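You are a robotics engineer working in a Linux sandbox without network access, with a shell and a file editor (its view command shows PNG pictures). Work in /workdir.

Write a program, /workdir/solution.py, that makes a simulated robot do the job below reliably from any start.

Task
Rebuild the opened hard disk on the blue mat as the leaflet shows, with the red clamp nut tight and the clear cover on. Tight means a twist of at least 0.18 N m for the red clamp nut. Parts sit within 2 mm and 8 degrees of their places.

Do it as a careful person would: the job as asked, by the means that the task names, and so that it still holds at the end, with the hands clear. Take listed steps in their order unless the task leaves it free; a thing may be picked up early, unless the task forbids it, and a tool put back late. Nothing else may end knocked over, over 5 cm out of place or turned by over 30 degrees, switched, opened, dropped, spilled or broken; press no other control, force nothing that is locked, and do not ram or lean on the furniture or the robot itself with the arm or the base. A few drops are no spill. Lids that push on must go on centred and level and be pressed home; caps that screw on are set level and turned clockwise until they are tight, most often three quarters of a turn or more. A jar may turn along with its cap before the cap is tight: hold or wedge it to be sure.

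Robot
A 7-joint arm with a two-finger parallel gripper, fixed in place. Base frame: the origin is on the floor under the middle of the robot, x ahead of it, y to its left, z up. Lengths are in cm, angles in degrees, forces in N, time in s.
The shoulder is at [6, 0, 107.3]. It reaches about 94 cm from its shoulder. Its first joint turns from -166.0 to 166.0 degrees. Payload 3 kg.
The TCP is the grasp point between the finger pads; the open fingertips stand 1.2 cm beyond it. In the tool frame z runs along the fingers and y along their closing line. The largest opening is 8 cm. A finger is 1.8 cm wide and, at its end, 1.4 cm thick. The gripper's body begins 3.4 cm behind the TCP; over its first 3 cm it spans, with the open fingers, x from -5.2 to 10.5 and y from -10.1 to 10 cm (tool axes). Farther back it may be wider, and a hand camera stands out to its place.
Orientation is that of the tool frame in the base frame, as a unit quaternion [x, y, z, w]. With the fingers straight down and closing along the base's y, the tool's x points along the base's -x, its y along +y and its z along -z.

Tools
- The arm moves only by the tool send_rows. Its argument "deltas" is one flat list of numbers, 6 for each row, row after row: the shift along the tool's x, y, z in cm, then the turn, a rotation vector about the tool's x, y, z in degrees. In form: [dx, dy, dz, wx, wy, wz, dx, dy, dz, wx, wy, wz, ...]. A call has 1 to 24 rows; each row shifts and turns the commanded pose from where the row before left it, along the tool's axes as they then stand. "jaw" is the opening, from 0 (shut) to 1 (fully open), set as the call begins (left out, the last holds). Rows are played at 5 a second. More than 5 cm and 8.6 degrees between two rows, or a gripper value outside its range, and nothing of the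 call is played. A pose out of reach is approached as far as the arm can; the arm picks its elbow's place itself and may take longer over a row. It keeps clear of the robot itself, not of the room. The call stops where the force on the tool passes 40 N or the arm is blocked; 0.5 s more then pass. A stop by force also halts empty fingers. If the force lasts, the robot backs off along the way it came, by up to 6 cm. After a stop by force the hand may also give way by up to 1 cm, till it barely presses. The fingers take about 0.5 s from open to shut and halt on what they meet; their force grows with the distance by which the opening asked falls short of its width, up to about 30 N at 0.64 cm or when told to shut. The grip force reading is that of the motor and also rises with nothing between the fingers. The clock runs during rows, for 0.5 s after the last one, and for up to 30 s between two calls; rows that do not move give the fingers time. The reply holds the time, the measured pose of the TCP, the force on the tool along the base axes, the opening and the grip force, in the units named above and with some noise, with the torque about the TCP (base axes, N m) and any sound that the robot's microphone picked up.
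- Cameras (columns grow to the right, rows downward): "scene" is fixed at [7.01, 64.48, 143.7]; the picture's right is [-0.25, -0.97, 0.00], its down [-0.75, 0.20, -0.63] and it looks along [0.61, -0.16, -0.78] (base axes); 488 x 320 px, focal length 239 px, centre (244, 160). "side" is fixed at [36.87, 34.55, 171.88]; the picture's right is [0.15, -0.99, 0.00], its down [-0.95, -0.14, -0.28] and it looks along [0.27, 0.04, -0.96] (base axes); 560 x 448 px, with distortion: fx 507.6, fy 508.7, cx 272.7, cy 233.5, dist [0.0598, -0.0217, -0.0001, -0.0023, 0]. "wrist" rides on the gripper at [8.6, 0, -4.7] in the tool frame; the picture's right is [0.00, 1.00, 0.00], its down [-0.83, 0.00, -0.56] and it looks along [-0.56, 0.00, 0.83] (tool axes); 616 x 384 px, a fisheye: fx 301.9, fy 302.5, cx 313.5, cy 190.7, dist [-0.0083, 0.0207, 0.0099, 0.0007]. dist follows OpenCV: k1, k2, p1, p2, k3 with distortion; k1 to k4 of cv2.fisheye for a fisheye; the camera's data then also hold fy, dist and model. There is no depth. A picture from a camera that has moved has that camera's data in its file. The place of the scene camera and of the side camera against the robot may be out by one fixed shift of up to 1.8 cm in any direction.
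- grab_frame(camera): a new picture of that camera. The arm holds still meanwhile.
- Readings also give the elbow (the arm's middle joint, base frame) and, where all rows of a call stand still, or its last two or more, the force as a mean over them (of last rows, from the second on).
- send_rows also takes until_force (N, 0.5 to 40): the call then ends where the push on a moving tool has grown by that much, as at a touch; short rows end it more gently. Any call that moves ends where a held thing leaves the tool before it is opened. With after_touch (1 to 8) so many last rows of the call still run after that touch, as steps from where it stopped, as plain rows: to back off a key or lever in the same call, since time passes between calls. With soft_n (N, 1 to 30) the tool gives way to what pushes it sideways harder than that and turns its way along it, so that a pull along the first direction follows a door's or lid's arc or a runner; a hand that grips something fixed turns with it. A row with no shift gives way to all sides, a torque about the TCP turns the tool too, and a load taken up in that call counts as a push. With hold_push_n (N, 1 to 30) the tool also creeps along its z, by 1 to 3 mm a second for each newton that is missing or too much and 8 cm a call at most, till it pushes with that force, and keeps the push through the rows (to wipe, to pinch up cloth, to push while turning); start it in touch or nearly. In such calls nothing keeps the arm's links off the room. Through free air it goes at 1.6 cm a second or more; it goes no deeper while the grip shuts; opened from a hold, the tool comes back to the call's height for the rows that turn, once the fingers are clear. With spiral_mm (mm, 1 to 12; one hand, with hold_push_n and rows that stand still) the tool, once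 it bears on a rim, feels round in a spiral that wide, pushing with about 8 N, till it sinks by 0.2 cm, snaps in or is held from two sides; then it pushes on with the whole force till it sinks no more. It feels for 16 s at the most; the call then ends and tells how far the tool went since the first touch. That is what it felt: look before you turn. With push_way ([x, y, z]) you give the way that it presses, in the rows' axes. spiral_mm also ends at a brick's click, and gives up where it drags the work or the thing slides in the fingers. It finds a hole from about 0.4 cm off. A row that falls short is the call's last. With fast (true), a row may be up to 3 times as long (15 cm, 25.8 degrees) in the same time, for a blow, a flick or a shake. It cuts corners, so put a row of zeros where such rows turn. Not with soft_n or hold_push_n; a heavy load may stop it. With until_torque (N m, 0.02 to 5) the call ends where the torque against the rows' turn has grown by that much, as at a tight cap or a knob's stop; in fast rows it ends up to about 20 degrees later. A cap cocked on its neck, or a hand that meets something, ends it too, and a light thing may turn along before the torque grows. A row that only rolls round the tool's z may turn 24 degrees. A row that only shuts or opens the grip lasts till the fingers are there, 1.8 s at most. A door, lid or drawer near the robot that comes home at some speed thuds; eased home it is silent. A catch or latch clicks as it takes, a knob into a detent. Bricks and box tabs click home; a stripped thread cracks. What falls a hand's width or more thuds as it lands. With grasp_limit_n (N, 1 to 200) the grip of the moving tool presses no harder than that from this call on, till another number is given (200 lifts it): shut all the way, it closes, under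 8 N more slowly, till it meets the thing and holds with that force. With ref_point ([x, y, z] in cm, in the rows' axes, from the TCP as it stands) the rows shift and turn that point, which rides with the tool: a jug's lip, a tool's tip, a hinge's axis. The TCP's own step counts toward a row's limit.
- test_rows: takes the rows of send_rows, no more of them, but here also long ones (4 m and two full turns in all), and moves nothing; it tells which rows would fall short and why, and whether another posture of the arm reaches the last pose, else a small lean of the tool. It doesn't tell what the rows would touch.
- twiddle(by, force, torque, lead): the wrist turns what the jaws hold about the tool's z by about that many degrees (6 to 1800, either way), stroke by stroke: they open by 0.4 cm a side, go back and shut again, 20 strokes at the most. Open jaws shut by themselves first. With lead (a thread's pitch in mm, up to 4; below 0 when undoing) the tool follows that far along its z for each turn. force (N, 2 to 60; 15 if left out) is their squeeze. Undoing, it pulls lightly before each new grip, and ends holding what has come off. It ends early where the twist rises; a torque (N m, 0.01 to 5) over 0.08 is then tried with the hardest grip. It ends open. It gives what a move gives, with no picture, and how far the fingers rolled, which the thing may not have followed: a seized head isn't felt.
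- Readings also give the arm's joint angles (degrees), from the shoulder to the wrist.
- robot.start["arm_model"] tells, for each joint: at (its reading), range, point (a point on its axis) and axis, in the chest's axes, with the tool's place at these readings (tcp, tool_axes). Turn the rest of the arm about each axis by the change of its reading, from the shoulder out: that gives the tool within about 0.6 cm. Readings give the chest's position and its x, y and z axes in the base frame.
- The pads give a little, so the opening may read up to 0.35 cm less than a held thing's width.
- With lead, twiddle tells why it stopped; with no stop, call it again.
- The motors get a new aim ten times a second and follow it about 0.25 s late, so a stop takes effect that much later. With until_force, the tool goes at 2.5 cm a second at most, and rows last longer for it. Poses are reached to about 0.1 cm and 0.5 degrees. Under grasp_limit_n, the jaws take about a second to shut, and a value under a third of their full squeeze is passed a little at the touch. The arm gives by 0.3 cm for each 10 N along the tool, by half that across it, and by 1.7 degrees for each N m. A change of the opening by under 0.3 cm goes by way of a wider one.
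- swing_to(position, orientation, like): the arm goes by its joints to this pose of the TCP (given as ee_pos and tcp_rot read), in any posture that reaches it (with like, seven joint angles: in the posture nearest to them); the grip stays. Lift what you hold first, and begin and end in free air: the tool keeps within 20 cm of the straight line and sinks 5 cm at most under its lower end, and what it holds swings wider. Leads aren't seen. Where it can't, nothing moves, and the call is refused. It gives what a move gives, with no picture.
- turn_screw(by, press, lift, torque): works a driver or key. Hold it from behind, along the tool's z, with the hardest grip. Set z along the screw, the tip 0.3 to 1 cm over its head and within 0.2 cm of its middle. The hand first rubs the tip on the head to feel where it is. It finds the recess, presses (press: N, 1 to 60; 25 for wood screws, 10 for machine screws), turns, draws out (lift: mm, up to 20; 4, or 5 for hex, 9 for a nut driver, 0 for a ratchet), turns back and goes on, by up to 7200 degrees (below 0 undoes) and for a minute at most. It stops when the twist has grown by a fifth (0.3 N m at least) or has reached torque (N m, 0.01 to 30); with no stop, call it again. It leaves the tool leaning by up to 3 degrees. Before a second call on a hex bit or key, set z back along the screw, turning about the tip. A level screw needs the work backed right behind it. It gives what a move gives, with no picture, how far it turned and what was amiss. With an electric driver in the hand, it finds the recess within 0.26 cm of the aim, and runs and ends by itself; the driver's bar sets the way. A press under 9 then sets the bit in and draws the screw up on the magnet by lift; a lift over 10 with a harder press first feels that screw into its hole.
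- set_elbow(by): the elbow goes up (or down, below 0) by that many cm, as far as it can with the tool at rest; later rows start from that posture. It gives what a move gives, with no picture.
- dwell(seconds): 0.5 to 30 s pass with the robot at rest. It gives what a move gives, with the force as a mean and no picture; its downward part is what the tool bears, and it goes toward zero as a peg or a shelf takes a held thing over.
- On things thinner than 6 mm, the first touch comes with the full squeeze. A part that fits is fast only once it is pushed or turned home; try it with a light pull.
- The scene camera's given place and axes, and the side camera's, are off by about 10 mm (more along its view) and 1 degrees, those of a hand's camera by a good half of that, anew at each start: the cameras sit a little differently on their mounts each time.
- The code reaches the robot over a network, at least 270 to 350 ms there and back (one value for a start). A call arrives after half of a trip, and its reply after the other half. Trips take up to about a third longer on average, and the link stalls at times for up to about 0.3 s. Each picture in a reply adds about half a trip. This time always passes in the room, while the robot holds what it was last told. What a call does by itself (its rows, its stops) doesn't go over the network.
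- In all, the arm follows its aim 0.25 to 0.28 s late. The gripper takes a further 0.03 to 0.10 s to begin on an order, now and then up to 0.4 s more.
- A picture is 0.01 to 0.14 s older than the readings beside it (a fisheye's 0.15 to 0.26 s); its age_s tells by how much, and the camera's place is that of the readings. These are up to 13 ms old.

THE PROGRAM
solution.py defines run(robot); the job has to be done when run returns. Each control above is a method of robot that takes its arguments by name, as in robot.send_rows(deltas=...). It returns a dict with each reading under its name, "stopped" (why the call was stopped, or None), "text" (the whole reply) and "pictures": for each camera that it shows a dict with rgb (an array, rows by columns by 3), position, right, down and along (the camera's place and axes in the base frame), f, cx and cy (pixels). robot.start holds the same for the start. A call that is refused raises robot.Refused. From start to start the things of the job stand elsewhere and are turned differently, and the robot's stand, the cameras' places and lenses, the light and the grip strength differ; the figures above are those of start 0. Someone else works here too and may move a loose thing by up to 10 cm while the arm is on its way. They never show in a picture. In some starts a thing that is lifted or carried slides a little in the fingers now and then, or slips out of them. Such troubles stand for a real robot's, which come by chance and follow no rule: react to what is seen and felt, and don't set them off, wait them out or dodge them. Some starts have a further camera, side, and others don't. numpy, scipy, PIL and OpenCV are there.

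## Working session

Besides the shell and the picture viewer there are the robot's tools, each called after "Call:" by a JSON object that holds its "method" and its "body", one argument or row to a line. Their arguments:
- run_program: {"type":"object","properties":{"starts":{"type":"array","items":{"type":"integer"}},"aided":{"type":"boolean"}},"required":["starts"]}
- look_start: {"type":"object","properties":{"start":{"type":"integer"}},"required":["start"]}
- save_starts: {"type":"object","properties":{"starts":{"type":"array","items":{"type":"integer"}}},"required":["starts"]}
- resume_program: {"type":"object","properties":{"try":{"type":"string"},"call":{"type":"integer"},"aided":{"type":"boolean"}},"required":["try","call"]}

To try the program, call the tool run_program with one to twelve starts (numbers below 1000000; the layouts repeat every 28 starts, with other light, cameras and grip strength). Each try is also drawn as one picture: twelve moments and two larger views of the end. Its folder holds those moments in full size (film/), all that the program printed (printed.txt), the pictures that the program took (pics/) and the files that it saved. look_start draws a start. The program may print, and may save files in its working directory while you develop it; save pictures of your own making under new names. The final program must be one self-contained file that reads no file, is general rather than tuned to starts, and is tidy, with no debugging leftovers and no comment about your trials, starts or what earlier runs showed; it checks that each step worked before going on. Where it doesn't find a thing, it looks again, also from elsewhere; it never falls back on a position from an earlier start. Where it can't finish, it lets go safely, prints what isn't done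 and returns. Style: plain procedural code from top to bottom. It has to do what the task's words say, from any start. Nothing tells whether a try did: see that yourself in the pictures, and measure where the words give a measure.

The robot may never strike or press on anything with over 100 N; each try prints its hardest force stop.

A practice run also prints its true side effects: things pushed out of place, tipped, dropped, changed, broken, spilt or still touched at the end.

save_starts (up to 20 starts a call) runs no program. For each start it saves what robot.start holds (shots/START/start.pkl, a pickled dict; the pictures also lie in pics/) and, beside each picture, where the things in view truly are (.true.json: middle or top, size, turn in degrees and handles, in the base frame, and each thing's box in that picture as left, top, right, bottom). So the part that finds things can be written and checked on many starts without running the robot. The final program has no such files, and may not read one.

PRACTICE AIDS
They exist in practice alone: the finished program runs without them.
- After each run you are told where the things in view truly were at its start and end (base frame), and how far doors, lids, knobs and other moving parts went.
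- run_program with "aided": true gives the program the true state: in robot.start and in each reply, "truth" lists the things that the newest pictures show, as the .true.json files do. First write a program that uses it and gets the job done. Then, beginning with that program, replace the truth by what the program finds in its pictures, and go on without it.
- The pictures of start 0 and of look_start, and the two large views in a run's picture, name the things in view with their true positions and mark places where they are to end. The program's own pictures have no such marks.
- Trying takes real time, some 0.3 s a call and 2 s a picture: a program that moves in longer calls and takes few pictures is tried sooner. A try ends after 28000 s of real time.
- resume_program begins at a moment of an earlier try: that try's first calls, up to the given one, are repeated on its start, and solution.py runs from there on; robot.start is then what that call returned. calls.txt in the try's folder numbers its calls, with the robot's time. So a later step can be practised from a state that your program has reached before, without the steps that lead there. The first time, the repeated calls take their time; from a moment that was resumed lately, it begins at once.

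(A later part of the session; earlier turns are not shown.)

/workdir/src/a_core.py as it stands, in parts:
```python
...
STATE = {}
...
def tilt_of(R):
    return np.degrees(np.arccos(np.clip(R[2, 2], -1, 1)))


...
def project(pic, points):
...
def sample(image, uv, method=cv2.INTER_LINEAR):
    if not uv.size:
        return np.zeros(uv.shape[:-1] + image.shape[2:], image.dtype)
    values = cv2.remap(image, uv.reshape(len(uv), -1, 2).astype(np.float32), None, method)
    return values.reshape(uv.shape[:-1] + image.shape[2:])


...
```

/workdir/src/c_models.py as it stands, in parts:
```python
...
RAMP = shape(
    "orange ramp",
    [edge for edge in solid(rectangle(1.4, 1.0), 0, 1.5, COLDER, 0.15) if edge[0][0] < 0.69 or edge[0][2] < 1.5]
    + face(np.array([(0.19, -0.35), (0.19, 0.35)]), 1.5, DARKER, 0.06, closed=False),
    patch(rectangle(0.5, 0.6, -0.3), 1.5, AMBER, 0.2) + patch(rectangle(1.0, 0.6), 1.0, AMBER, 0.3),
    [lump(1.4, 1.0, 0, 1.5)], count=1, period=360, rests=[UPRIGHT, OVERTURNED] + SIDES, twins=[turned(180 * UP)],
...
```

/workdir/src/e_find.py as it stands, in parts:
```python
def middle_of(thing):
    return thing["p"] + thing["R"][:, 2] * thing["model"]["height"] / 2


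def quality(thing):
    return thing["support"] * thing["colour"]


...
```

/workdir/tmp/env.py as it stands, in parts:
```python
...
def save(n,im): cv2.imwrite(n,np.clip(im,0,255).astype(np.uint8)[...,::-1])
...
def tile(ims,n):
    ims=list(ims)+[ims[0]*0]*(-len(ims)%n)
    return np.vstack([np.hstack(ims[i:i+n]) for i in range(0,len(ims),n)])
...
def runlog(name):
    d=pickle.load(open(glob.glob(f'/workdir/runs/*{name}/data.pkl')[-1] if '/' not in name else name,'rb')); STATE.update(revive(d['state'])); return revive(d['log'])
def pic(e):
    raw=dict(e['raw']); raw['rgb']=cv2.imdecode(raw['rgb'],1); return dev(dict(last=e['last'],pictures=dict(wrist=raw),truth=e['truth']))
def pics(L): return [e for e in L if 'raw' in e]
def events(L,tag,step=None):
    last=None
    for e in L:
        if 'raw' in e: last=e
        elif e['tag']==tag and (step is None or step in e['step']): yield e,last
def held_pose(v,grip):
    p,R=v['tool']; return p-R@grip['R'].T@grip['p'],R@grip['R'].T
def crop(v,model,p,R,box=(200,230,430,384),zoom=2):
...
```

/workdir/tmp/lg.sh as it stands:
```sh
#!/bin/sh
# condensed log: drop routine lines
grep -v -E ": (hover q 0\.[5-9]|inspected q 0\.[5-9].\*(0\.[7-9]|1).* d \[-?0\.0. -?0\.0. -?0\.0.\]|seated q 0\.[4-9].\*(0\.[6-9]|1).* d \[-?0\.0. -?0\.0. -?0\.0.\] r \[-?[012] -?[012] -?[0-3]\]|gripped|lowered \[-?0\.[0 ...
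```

View /workdir/tmp/a.png

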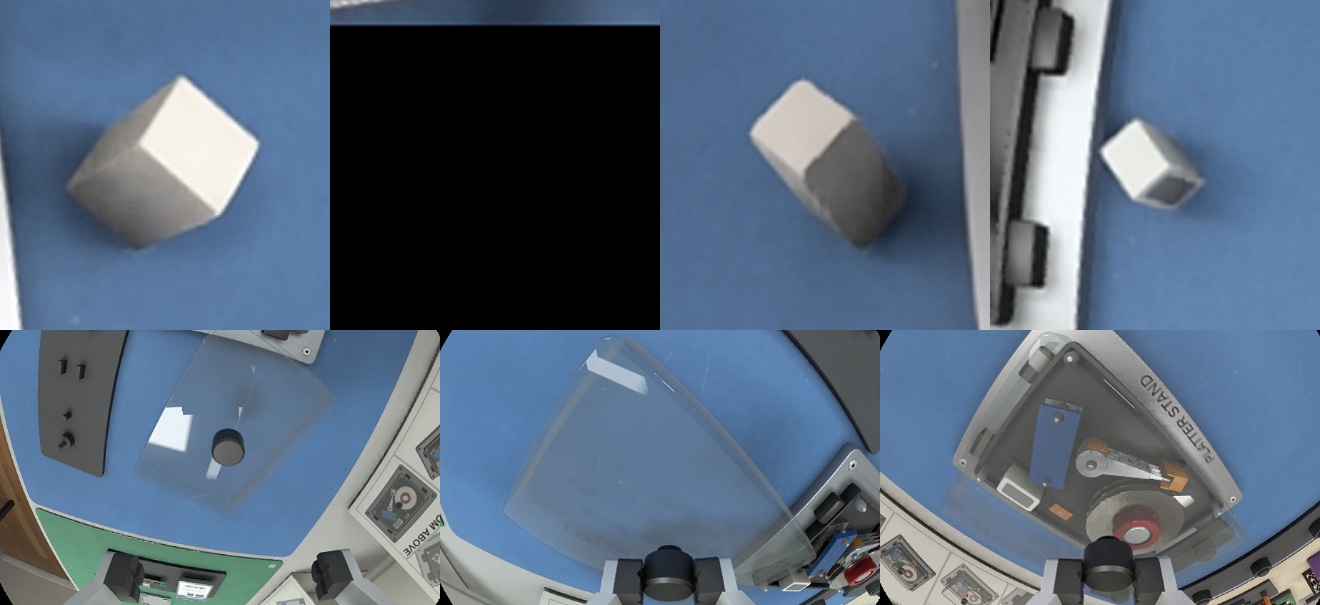

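```bash
cd /workdir; for s in 98 105 93 118 116; do echo == $s; tmp/lg.sh 017_start$s 150 | grep -v "red clam: \(twiddle\|seated\)"; done
```

```text
== 98
101 #34 p16 orange r: plan head  MOVE 5.6(4.3 0.8 0.4) w1.6 L0.00 lean 3/24 tilt 0 
188 #79 p28 orange r: lowered [0.07 0.06 0.22]
   #241  row 6: FORCE at [62.89, 43.45, 79.31]
851 #374 p116 clear co: hover q 0.48*1.00 d [-0.00 0.01 0.00] r [-0 0 0] 
   #388  row 8: FORCE at [64.57, 41.22, 80.9]
== 105
91 #34 p16 orange r: inspected q 0.49*0.89 d [0.53 -0.39 -0.17] r [17 -22 -3] 
116 #47 p22 orange r: searched 12 
151 #54 p25 orange r: plan orang MOVE 0.3(0.1 0.1 0.0) w1.4 L0.00 lean 0/0 tilt 0 
721 #308 p97 head sta: plan head  MOVE 2.9(0.9 1.4 0.5) w7.2 L0.00 lean 0/0 tilt 0 
   #430  row 7: FORCE at [43.46, 48.46, 81.08]
== 93
118 #44 p19 orange r: carried still 0.74 slid 0.87 n 29 [0.18 0.01 -0.11] [0.05 0.59 0.05] TRUE [-0.01 0.06 0.01] tilt 1
   #49  row 5: FORCE at [39.97, 56.36, 78.5]
   #130  row 12: FORCE at [38.62, 60.25, 79.05]
290 #130 p43 platter: lowered [-0.03 0.02 0.78]
340 #158 p51 spacer r: carried still 0.16 slid 0.80 n 35 [-0.03 0.00 0.34] [0.03 -0.18 0.00] TRUE [0.11 -0.05 0.15] tilt -0
438 #211 p67 red clam: carried still 0.76 slid 0.81 n 39 [-0.12 0.00 0.08] [0.04 -0.09 0.00] TRUE [0.07 -0.10 -0.00] tilt -0
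644 #276 p85 head sta: carried still 0.74 slid 0.80 n 75 [0.27 -0.00 -0.15] [0.00 0.80 -0.02] TRUE [0.11 0.06 -0.13] tilt 1
654 #280 p85 head sta: lowered [0.03 -0.02 0.22]
   #328  row 11: the held thing left the tool at [42.8, 65.34, 82.98]
743 #328 p100 white fi: lost 
755 #334 p103 white fi: inspected q 0.10*0.49 d [-0.96 0.09 -0.28] r [-0 0 15] 
775 #346 p109 white fi: searched 12 
823 #363 p115 white fi: carried still 0.74 slid 0.81 n 55 [0.10 0.00 -0.06] [-0.04 0.35 -0.00] TRUE [0.08 -0.08 -0.08] tilt -0
   #396  row 7: FORCE at [41.25, 59.91, 80.94]
897 #402 p125 clear co: seated q 0.39*0.99 d [-0.04 -0.04 0.06] r [-0 0 -1] 
== 118
311 #144 p51 spacer r: carried still 0.86 slid 0.86 n 33 [-0.14 0.00 0.09] [0.05 -0.20 0.00] TRUE [0.04 0.12 -0.04] tilt -0
401 #195 p67 red clam: carried still 0.83 slid 0.80 n 40 [-0.12 0.00 0.06] [-0.08 -0.28 0.00] TRUE [-0.01 0.05 -0.04] tilt -0
   #199  row 7: FORCE at [55.77, 36.32, 79.55]
   #340  row 7: FORCE at [57.68, 34.37, 81.08]
== 116
102 #36 p17 orange r: hover q 0.00*0.00 d [-0.00 -0.00 0.00] r [0 -0 -0] 
112 #42 p20 orange r: inspected q 0.01*0.00 d [0.01 -1.85 -0.48] r [-0 0 162] 
137 #55 p26 orange r: searched 12 
696 #296 p98 head sta: carried still 0.87 slid 0.86 n 76 [0.22 -0.00 -0.12] [0.13 0.28 -0.01] TRUE [0.18 -0.02 -0.16] tilt 1
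   #322  row 7: the held thing left the tool at [59.31, 34.99, 81.31]
747 #322 p105 blue yok: lost 
759 #328 p108 blue yok: inspected q 0.23*0.00 d [0.44 -1.11 -0.09] r [0 -0 12] 
780 #340 p114 blue yok: searched 12 
908 #402 p130 clear co: swung [126.0, -69.8, -77.0, 134.0, -67.0, 85.1, -53.7] 
   #424  row 7: FORCE at [57.6, 41.39, 81.07]
```

```bash
cd /workdir; grep -B3 -A1 swung runs/017_start116/log.txt | cut -c1-250; cat > tmp/t22.py <<'E'
exec(open('/workdir/tmp/env.py').read())
C=[]
for run in ('017_start98','017_start93','017_start118','017_start116','017_start125','016_start113','016_start114','016_start97','016_start107'):
    L=runlog(run); P=pics(L)
    for e,p in list(events(L,'inspected','ramp'))+list(events(L,'seated','ramp')):
        t=e['items'][0]
        if t['model'] is not RAMP or quality(t)<0.7 or tilt_of(t['R'])>1: continue
        i=[k for k,q in enumerate(P) if q is p][0]
        for q in P[i-1:i+2]:
            v=pic(q); ray=(v['at']-middle_of(t))@t['R']; d=np.linalg.norm(ray)
            if d<15 and ray[0]/d>0.25 and v['last']['finger_gap']>1.4:
                C.append((ray[0]/d,v,t))
C.sort(key=lambda c:-c[0]); ims=[]
for s,v,t in C[:12]:
    # rectified +x face and top face
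    u,w=np.meshgrid(np.linspace(-0.7,0.7,169),np.linspace(1.7,-0.2,229))
    a=sample(v['rgb'],project(v,t['p']+np.dstack([0*u+0.7,u,w])@t['R'].T),cv2.INTER_CUBIC)
    u,w=np.meshgrid(np.linspace(-0.7,0.7,169),np.linspace(-0.9,0.9,217))
    b=sample(v['rgb'],project(v,t['p']+np.dstack([w,u,0*u+1.5])@t['R'].T),cv2.INTER_CUBIC)
    im=np.vstack([b,a]); im=im*min(2.2,230/np.percentile(im[...,0],95))
    for y in range(0,217,12): im[y,:4]=255
    for y in range(217,446,12): im[y,:4]=255
    im[:3,::12]=255; im[217:220,::12]=255; ims.append(im)
print(len(C)); save('tmp/a.png',tile(ims[:8],8))
E
python3 tmp/t22.py
```

```text
877 #386 p128 white fi: carried still 0.93 slid 0.93 n 56 [0.04 -0.00 -0.01] [0.02 0.58 0.04] TRUE [0.09 0.06 -0.19] tilt -0 gap 2.53 F [0.3 0.1 -0.6] 
886 #392 p128 white fi: lowered [0.08 0.02 0.09] gap 2.53 F [-1.8 -2.1 3.1] 
896 #398 p130 white fi: seated q 0.82*1.00 d [-0.01 0.00 0.03] r [0 -0 0] 
908 #402 p130 clear co: swung [126.0, -69.8, -77.0, 134.0, -67.0, 85.1, -53.7] 
922 #408 p133 clear co: inspected q 0.68*0.83 d [-0.01 -0.03 0.05] r [-0 0 0] 
18
```

View /workdir/tmp/a.png

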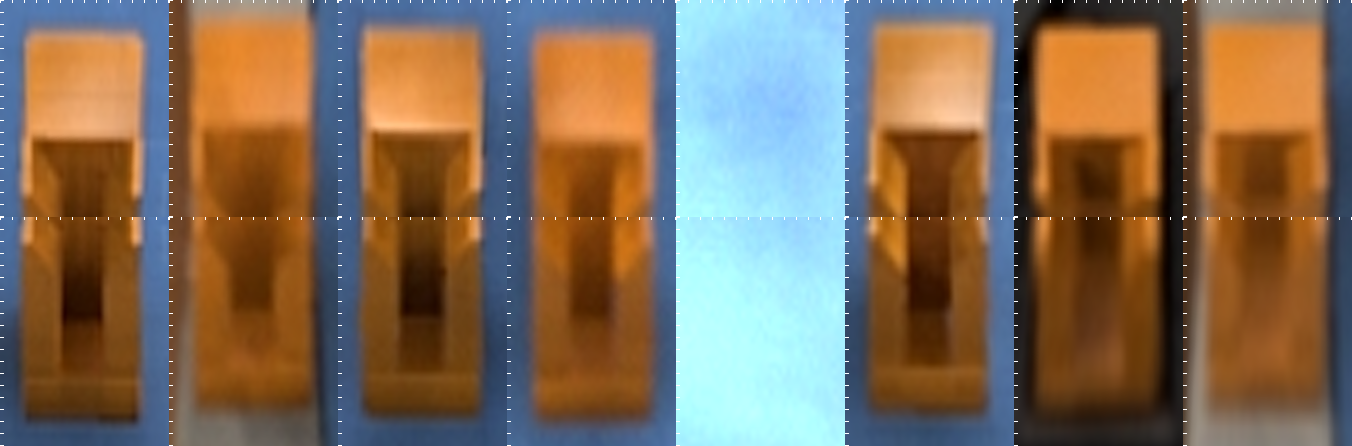

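```bash
cd /workdir; cat > tmp/t23.py <<'E'
exec(open('/workdir/tmp/env.py').read())
def hand(p):
    v=pic(p); (at,axes),(o,t)=v['given'],STATE['mount']; STATE['R']=axes@t.T; STATE['p']=at-STATE['R']@o; return v
def pairs(run):
    L=runlog(run); G=list(events(L,'grip')); 
    for (a,pa),(b,pb) in zip(G,G[1:]):
        if np.allclose(a['items'][0]['p'],b['items'][0]['p']) and a['model'] is b['model'] and pa is not pb: yield a['model'],a['items'][0],pa,pb
if __name__=='__main__':
  ims=[]
  for run,name,k in (('017_start125','clear cover',0),('017_start125','blue yoke',0),('017_start93','spacer ring',1)):
    model,g,pa,pb=[x for x in pairs(run) if x[0]['name']==name][k]
    for p in (pa,pb):
        v=hand(p); pp,R=held_pose(g); ims.append(crop(v,model,pp,R,(225,240,400,384),2.6))
        t=min([t for t in p['truth'] if t['name'].split()[-1]==name.split()[-1]],key=lambda t:np.linalg.norm(t['centre']-pp)); print(t,STATE['p'],tilt_of(-STATE['R']))
  save('tmp/a.png',np.vstack([np.hstack(ims[0::2]),np.hstack(ims[1::2])]))
E
sed -i 's/^def held_pose(v,grip)/def held_pose_v(v,grip)/' tmp/env.py; python3 tmp/t23.py
```

```text
{'name': 'clear service cover', 'centre': [70.2, 31.3, 77.8], 'size': [14.7, 10.2, 4.3], 'yaw': 116.0, 'tilt': 3, 'foot_top_z': [75.2, 80.3]} [70.25 31.34 79.67] 0.18981376871270633
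{'name': 'clear service cover', 'centre': [57.7, 40.9, 80.9], 'size': [14.7, 10.2, 4.3], 'yaw': 136.0, 'tilt': 2, 'foot_top_z': [78.4, 83.3]} [57.67 41.12 83.21] 0.14500441764636182
{'name': 'blue magnet yoke', 'centre': [58.5, 23.2, 76.9], 'size': [2.0, 4.6, 0.6], 'yaw': -53.0, 'tilt': 0, 'foot_top_z': [76.6, 77.2]} [58.46 23.36 77.74] 0.024786086973352973
{'name': 'blue magnet yoke', 'centre': [60.4, 37.9, 79.1], 'size': [2.0, 4.6, 0.6], 'yaw': -17.0, 'tilt': 0, 'foot_top_z': [78.8, 79.4]} [60.3  37.98 80.31] 0.2877911971500121
{'name': 'spacer ring', 'centre': [27.5, 56.6, 77.2], 'size': [2.9, 2.9, 0.4], 'yaw': 7.0, 'tilt': 0, 'foot_top_z': [77.0, 77.4]} [27.45 56.6  78.01] 0.1581214120380673
{'name': 'spacer ring', 'centre': [38.7, 60.1, 80.1], 'size': [2.9, 2.9, 0.4], 'yaw': 0.0, 'tilt': 0, 'foot_top_z': [79.8, 80.3]} [38.63 60.16 81.15] 0.21758581310658898
```

View /workdir/tmp/a.png

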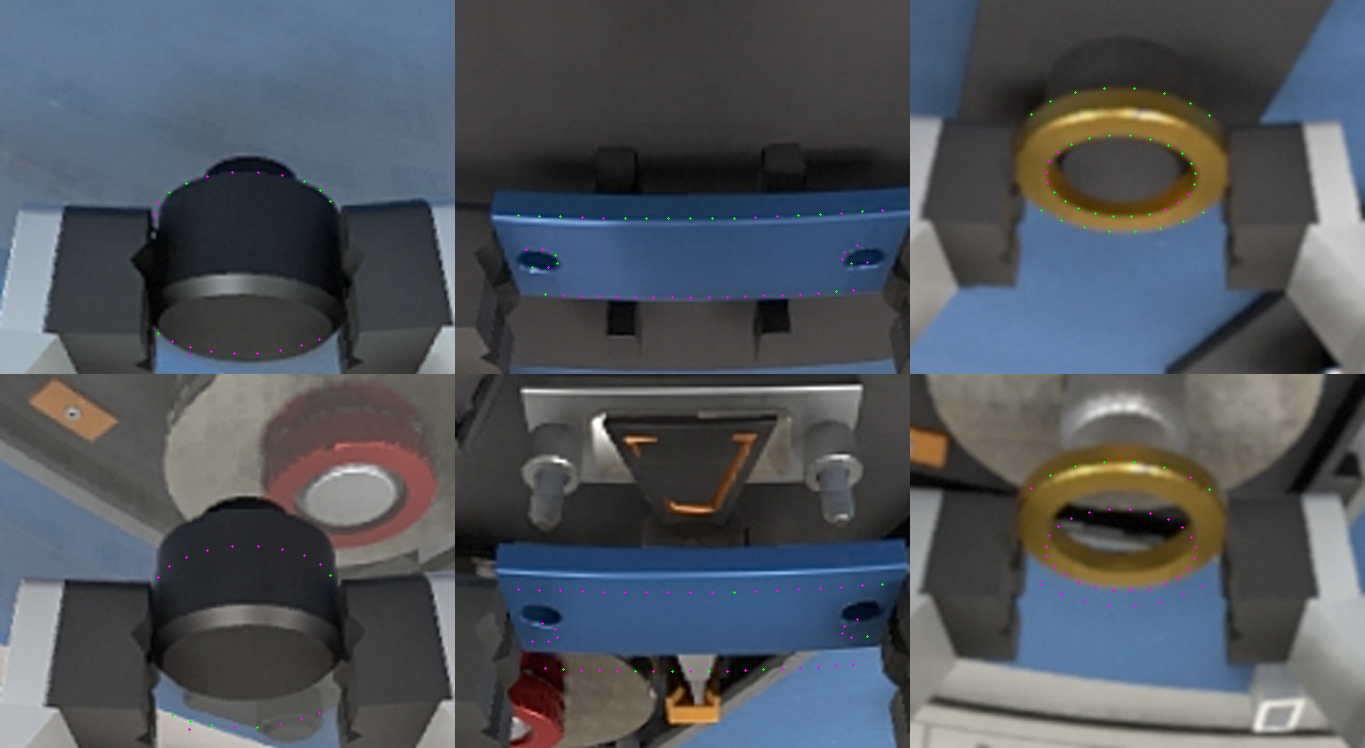

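```bash
cd /workdir; ls; wc -l src/*.py; cat build.sh; cat src/a_core.py src/b_see.py
```

```text
build.sh
pics
runs
shots
solution.py
src
start0
tmp
   95 src/a_core.py
  213 src/b_see.py
  112 src/c_models.py
  241 src/d_move.py
   90 src/e_find.py
  147 src/f_plan.py
  238 src/g_do.py
   28 src/x_collect.py
   51 src/x_debug.py
   17 src/x_survey.py
 1232 total
#!/bin/sh
cd /workdir; cat src/[a-p]_*.py $1 > solution.py; python3 -c "import ast;ast.parse(open('/workdir/solution.py').read())" && wc -l solution.py
import cv2
import numpy as np
from scipy.optimize import least_squares
from scipy.spatial.transform import Rotation

SHOULDER = np.array([6.0, 0.0, 107.3])
MOUNT = np.array([8.58, 0.0, -4.75])
UP = np.array([0.0, 0.0, 1.0])
STATE = {}


def unit(v):
    return v / (np.linalg.norm(v, axis=-1, keepdims=True) + 1e-12)


def wrap(angle, period=360.0):
    return (angle + period / 2) % period - period / 2


def heading(angle):
    return np.array([np.cos(np.radians(angle)), np.sin(np.radians(angle)), 0.0])


def bearing(v):
    return np.degrees(np.arctan2(v[1], v[0]))


def turned(vector):
    return Rotation.from_rotvec(vector, degrees=True).as_matrix()


def tilt_of(R):
    return np.degrees(np.arccos(np.clip(R[2, 2], -1, 1)))


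def attitude(yaw, lean=(0.0, 0.0)):
    return turned([lean[1], -lean[0], 0.0]) @ turned(yaw * UP) @ np.diag([-1.0, 1.0, -1.0])


def yaw_and_lean(p, R):
    lean = unit(R[:2, 2]) * tilt_of(-R)
    yaw = bearing(-(turned([-lean[1], lean[0], 0.0]) @ R)[:, 0])
    middle = bearing(p - SHOULDER) + 45
    return middle + wrap(yaw - middle), lean


def wrist_distance(p, R):
    out = p - SHOULDER
    return np.linalg.norm(out - 20.7 * R[:, 2] - 8.8 * unit(out - R[:, 2] * (out @ R[:, 2])))


def reachable(p, R):
    yaw, lean = yaw_and_lean(p, R)
    return (24 < wrist_distance(p, R) < 70.4 and abs(yaw - bearing(p - SHOULDER) - 45) < 150
            and lean @ unit((p - SHOULDER)[:2]) > np.linalg.norm(lean) - 62)


def project(pic, points):
    x, y, z = np.moveaxis((points - pic["at"]) @ pic["axes"], -1, 0)
    r = np.hypot(x, y) + 1e-9
    k = pic["dist"]
    if pic["fisheye"]:
        t = np.arctan2(r, z)
        t2 = t * t
        scale = t * (1 + t2 * (k[0] + t2 * (k[1] + t2 * (k[2] + t2 * k[3])))) / r
    else:
        z = np.maximum(z, 1e-3)
        t2 = np.minimum((r / z) ** 2, 2)
        scale = (1 + t2 * (k[0] + t2 * k[1])) / z
    return np.stack([x * scale, y * scale], -1) * pic["f"] + pic["centre"]


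def picture(raw):
    axes = Rotation.from_matrix(np.array([raw["right"], raw["down"], raw["along"]]).T).as_matrix()
    dist = raw.get("dist")
    return dict(rgb=raw["rgb"], at=np.array(raw["position"], float), axes=axes,
                f=np.array([raw["f"], raw.get("fy", raw["f"])]), centre=np.array([raw["cx"], raw["cy"]]),
                dist=np.zeros(4) if dist is None else np.array(dist), fisheye=raw.get("model") == "fisheye")


def sample(image, uv, method=cv2.INTER_LINEAR):
    if not uv.size:
        return np.zeros(uv.shape[:-1] + image.shape[2:], image.dtype)
    values = cv2.remap(image, uv.reshape(len(uv), -1, 2).astype(np.float32), None, method)
    return values.reshape(uv.shape[:-1] + image.shape[2:])


def plane(centre, yaw, width, depth, cell):
    u, v = np.meshgrid(np.arange(-width / 2, width / 2 + 1e-6, cell), np.arange(-depth / 2, depth / 2 + 1e-6, cell))
    return np.asarray(centre) + u[..., None] * heading(yaw) + v[..., None] * heading(yaw + 90)


def is_blue(rgb):
    level = np.log(rgb + 8.0)
    return (level[..., 2] - level[..., 0] > 0.35) & (level[..., 2] - level[..., 1] > 0.12) & (rgb[..., 2] > 40)


BLUE, DARK, PALE, GREY, AMBER, RED, LINES = range(7)
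BRIGHTER, DARKER, WARMER, COLDER, ANY = (0.6, 0.6, 0.6), (-0.6, -0.6, -0.6), (1, 0, -1), (-1, 0, 1), (0, 0, 0)


def above(value, limit, width):
    return np.clip((value - limit) / width + 0.5, 0, 1)


def colour_maps(rgb):
    r, g, b = np.moveaxis(np.log(rgb + 10), -1, 0)
    neutral = above(0.3, np.abs(r - b - 0.05), 0.2) * above(0.25, np.abs(r - g), 0.15)
    light = (r + g) / 2
    return np.dstack([above(b - r, 0.35, 0.2) * above(b - g, 0.15, 0.1),
                      above(0.45, np.abs(r - b), 0.2) * above(4.55, light, 0.3),
                      neutral * above(light, 4.75, 0.4),
                      neutral,
                      above(g - b, 0.22, 0.2) * above(r - b, 0.33, 0.2) * above(0.85, r - g, 0.2) * above(r - g, -0.1, 0.1),
                      above(0.25, g - b, 0.2) * above(r - g, 0.5, 0.3)])


def mounted(view, error):
    at, axes = view["given"]
    return dict(view, at=at + axes @ error[:3], axes=axes @ turned(error[3:]), error=error)


def develop(raw, p, R, gap):
    view = picture(raw)
    view = mounted(dict(view, given=(view["at"], view["axes"]), tool=(p, R)), STATE["camera error"])
    rgb = raw["rgb"].astype(np.float32)
    blue = is_blue(rgb)
    if blue.sum() > 4000:
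        STATE["gain"] = np.float32([70, 102, 145]) / np.median(rgb[blue], 0)
    view["rgb"] = rgb * STATE["gain"]
    view["clear"] = np.zeros(blue.shape, np.float32)
    view["clear"][4:-4, 4:-4] = rgb.max(2)[4:-4, 4:-4] > 0
    for side in (1, -1):
        corners = np.array([(x, side * (gap / 2 + y), z) for x in (-1.0, 1.0) for y, z in
                            ((0, 1.3), (1.6, 1.3), (2.4, -1), (2.4, -4), (0, -4))])
        cv2.fillConvexPoly(view["clear"], cv2.convexHull(project(view, p + corners @ R.T).astype(np.int32)), 0)
    view["colours"] = colour_maps(cv2.GaussianBlur(view["rgb"], (0, 0), 0.6))
    return view


def circle(radius, x=0.0, y=0.0):
    count = 24 if radius < 2 else 48
    return np.array([(x, y) + radius * heading(a)[:2] for a in np.arange(count) * 360 / count])


def rectangle(length, width, x=0.0, y=0.0):
    return np.array([(1, -1), (1, 1), (-1, 1), (-1, -1)]) * (length / 2, width / 2) + (x, y)


def rounded(length, width, bevel):
    return np.vstack([rectangle(length, width - 1.2 * bevel), rectangle(length - 1.2 * bevel, width)])[[0, 1, 5, 6, 2, 3, 7, 4]]


def border(corners, spacing, closed=True):
    for a, b in list(zip(corners, np.roll(corners, -1, 0)))[:len(corners) - (not closed)]:
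        count = max(1, int(np.linalg.norm(b - a) / spacing))
        along = np.r_[unit(b - a), 0]
        for t in (np.arange(count) + 0.5) / count:
            yield np.r_[a + (0.05 + 0.9 * t) * (b - a), 0], along, np.cross(along, UP)


def face(corners, z, outside, spacing=0.25, facing=1, closed=True):
    return [(p + z * UP, along, facing * UP, 0 * UP, out, outside) for p, along, out in border(corners, spacing, closed)]


def solid(corners, foot, top, outside, spacing=0.25):
    edges = [(p + z * UP, along, cap, out, cap + out, outside)
             for z, cap in ((top, UP), (foot, -UP)) for p, along, out in border(corners, spacing)]
    sides = [out for _, _, out in border(corners, np.inf)]
    for i, corner in enumerate(corners):
        for z in np.arange(foot + 0.2, top - 0.15, spacing):
            edges.append((np.r_[corner, z], UP, sides[i], sides[i - 1], sides[i] + sides[i - 1], outside))
    return edges


def patch(corners, z, colour, spacing=0.5, facing=1):
    return [np.r_[p + z * UP, facing, colour] for p, _, _ in border(corners, spacing)]


def visible_edges(edges, p, R, view):
    to_camera = unit((view["at"] - p) @ R - edges[:, 0])
    first, second = (edges[:, 2] * to_camera).sum(1), (edges[:, 3] * to_camera).sum(1)
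    edges = edges[(first > 0) != (second > 0)]
    return edges[sample(view["clear"], project(view, p + edges[:, 0] @ R.T)) > 0.9]


def edge_hits(edges, p, R, view, reach):
    points = p + edges[:, 0] @ R.T
    uv = project(view, points)
    across = unit(project(view, points + 0.01 * edges[:, 1] @ R.T) - uv)[:, ::-1] * (1, -1)
    across *= np.sign(((project(view, points + 0.01 * edges[:, 4] @ R.T) - uv) * across).sum(1))[:, None]
    steps = np.arange(-round(2 * reach) - 2, round(2 * reach) + 3) / 2
    profile = sample(view["rgb"], uv[:, None] + steps[:, None] * across[:, None], cv2.INTER_CUBIC)
    change = profile[:, 2:] - profile[:, :-2]
    strength = np.where(edges[:, 5].any(1)[:, None], (change * edges[:, 5, None]).sum(2), np.linalg.norm(change, axis=2))
    left, middle, right = strength[:, :-2], strength[:, 1:-1], strength[:, 2:]
    steps = steps[2:-2]
    merit = np.sqrt(np.maximum(middle, 0)) * (middle >= left) * (middle >= right) * np.exp(-0.7 * (steps / reach) ** 2)
    best = np.arange(len(uv)), merit.argmax(1)
    offset = steps[best[1]] + 0.25 * (left - right)[best] / np.minimum((left - 2 * middle + right)[best], -1e-6)
    weight = np.where(merit[best] > 0, np.clip((middle[best] - 2) / 10, 0, 1), 0)
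    return uv + np.clip(offset, -reach, reach)[:, None] * across, across, weight, np.abs(offset)


def fit(model, p, R, views, slack, reaches, axes=np.eye(3)):
    slack = np.array(slack, float)
    x = np.zeros(len(slack))

    def placed(x):
        change = x * slack
        seen = [mounted(view, view["error"] + change[6:]) for view in views] if len(x) > 6 else views
        return p + axes @ change[:3], turned(axes @ change[3:6]) @ R, seen

    def misfit(x, hits, scale):
        p1, R1, seen = placed(x)
        error = np.concatenate([w * ((project(view, p1 + points @ R1.T) - uv) * across).sum(1)
                                for view, (points, uv, across, w, _) in zip(seen, hits)])
        return np.r_[np.sign(error) * scale * np.sqrt(np.log1p((error / scale) ** 2)), x]

    for reach in reaches:
        p1, R1, seen = placed(x)
        shown = [visible_edges(model["edges"], p1, R1, view) for view in seen]
        hits = [(edges[:, 0], *edge_hits(edges, p1, R1, view, reach)) for edges, view in zip(shown, seen)]
        x = least_squares(misfit, x, args=(hits, reach / 3), method="lm", xtol=1e-4, ftol=1e-4).x
    support = np.concatenate([w * (offset < 0.8) for _, _, _, w, offset in hits])
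    p1, R1, seen = placed(x)
    return dict(model=model, p=p1, R=R1, change=x * slack, support=support.sum() / (len(support) + 3),
                colour=colour_match(model, p1, R1, seen))


def colour_match(model, p, R, views):
    zones = model["zones"]
    total, count = 0.0, 1e-6
    for view in views:
        uv = project(view, p + zones[:, :3] @ R.T)
        shown = sample(view["clear"], uv) * (zones[:, 3] * ((view["at"] - p) @ R[:, 2]) >= 0)
        total += shown @ sample(view["colours"], uv)[np.arange(len(zones)), zones[:, 4].astype(int)]
        count += shown.sum()
    return total / count


def evidence(views, centre, yaw, width, depth, heights, cell):
    grid = plane(centre, yaw, width, depth, cell)
    volume = np.zeros((len(heights),) + grid.shape[:2] + (LINES + 2,), np.float32)
    for layer, z in zip(volume, heights):
        grid[..., 2] = z
        total = np.full(grid.shape[:2], 1e-9, np.float32)
        for view in views:
            uv = project(view, grid)
            ray = view["at"] - grid
            weight = np.float32(sample(view["clear"], uv) * (ray[..., 2] / (ray * ray).sum(2)) ** 2)
            if weight.any():
                level = cv2.GaussianBlur(np.log(sample(view["rgb"], uv) + 20), (0, 0), 0.8)
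                gx, gy = cv2.Sobel(level, -1, 1, 0, scale=0.125), cv2.Sobel(level, -1, 0, 1, scale=0.125)
                xx, xy, yy = (gx * gx).sum(2), (gx * gy).sum(2), (gy * gy).sum(2)
                layer[..., :LINES] += sample(view["colours"], uv) * weight[..., None]
                layer[..., LINES:] += np.dstack([yy - xx, -2 * xy]) * (weight / (xx + yy + 0.004))[..., None]
                total += weight
        layer /= total[..., None]
    lines = [volume[..., LINES:] @ np.float32(heading(a)[:2]) for a in range(0, 360, 45)]
    channels = np.concatenate([np.moveaxis(volume[..., :LINES], -1, 0), lines], dtype=np.float32)
    return dict(channels=channels, grid=grid, yaw=yaw, heights=heights, cell=cell)


def lowest(model, R):
    return (model["hull"] @ R[2]).min()


def search(model, space, turns, levels, count, trim=0.0):
    heights, cell = space["heights"], space["cell"]
    rise, trim = heights[1] - heights[0], int(trim / cell)
    margin = int(np.hypot(model["radius"], model["height"]) / cell) + 2
    first, last = np.searchsorted(heights, levels)
    grid = space["grid"][trim:-trim or None, trim:-trim or None, :2]
    size = (last - first,) + grid.shape[:2]
    padded = np.pad(space["channels"], ((0, 0), (0, size[0]), (margin, margin), (margin, margin)))
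    windows = np.lib.stride_tricks.sliding_window_view(padded, size, (1, 2, 3))
    best, which = np.full(size, -1, np.float32), np.zeros(size, int)
    for index, R in enumerate(turns):
        local = turned(-space["yaw"] * UP) @ R
        edges = model["edges"][(model["edges"][:, 2:4] @ R[2]).max(1) > 0.7]
        edges = edges[np.abs(edges[:, 1] @ R[2]) < 0.7]
        zones = model["zones"][model["zones"][:, 3] * R[2, 2] >= 0]
        kinds = LINES + np.round(bearing((edges[:, 1] @ local.T).T) / 22.5) % 8
        cues = [(edges[:, 0], kinds, 1.0)]
        cues += [(zones[zones[:, 4] == kind, :3], zones[zones[:, 4] == kind, 4], 1 / len(set(zones[:, 4]))) for kind in set(zones[:, 4])]
        score = np.ones_like(best)
        for points, kinds, power in cues:
            cells = np.round((points @ local.T - lowest(model, R) * UP) / (cell, cell, rise)) + (margin + trim, margin + trim, first)
            cells[:, 2] = np.clip(cells[:, 2], 0, len(heights))
            cells = np.c_[cells, kinds][np.linspace(0, len(cells) - 1, min(len(cells), int(60 * power))).astype(int)].astype(int)
            score *= (np.maximum(sum(windows[kind, z, y, x] for x, y, z, kind in cells), 0) / max(len(cells), 1)) ** np.float32(power)
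        which[score > best] = index
        best = np.maximum(best, score)
    found = []
    for _ in range(count):
        z, y, x = np.unravel_index(best.argmax(), size)
        R = turns[which[z, y, x]]
        found.append(dict(model=model, p=np.r_[grid[y, x], heights[first + z] - lowest(model, R)], R=R, score=float(best[z, y, x])))
        best[:, np.linalg.norm(grid - grid[y, x], axis=2) < model["radius"]] = -1
    return found


def shape(name, edges, zones, lumps, **facts):
    hull = np.array([np.r_[corner + (x, y), z + side * height] for x, y, z, a, b, height, radius, _ in lumps for side in (1, -1)
                     for corner in (circle(radius)[::2] if radius else rectangle(2 * a, 2 * b))])
    return dict(name=name, edges=np.array(edges, float), zones=np.array(zones, float), lumps=np.array(lumps), hull=hull,
                radius=np.linalg.norm(hull[:, :2], axis=1).max(), height=hull[:, 2].max(), **facts)
```

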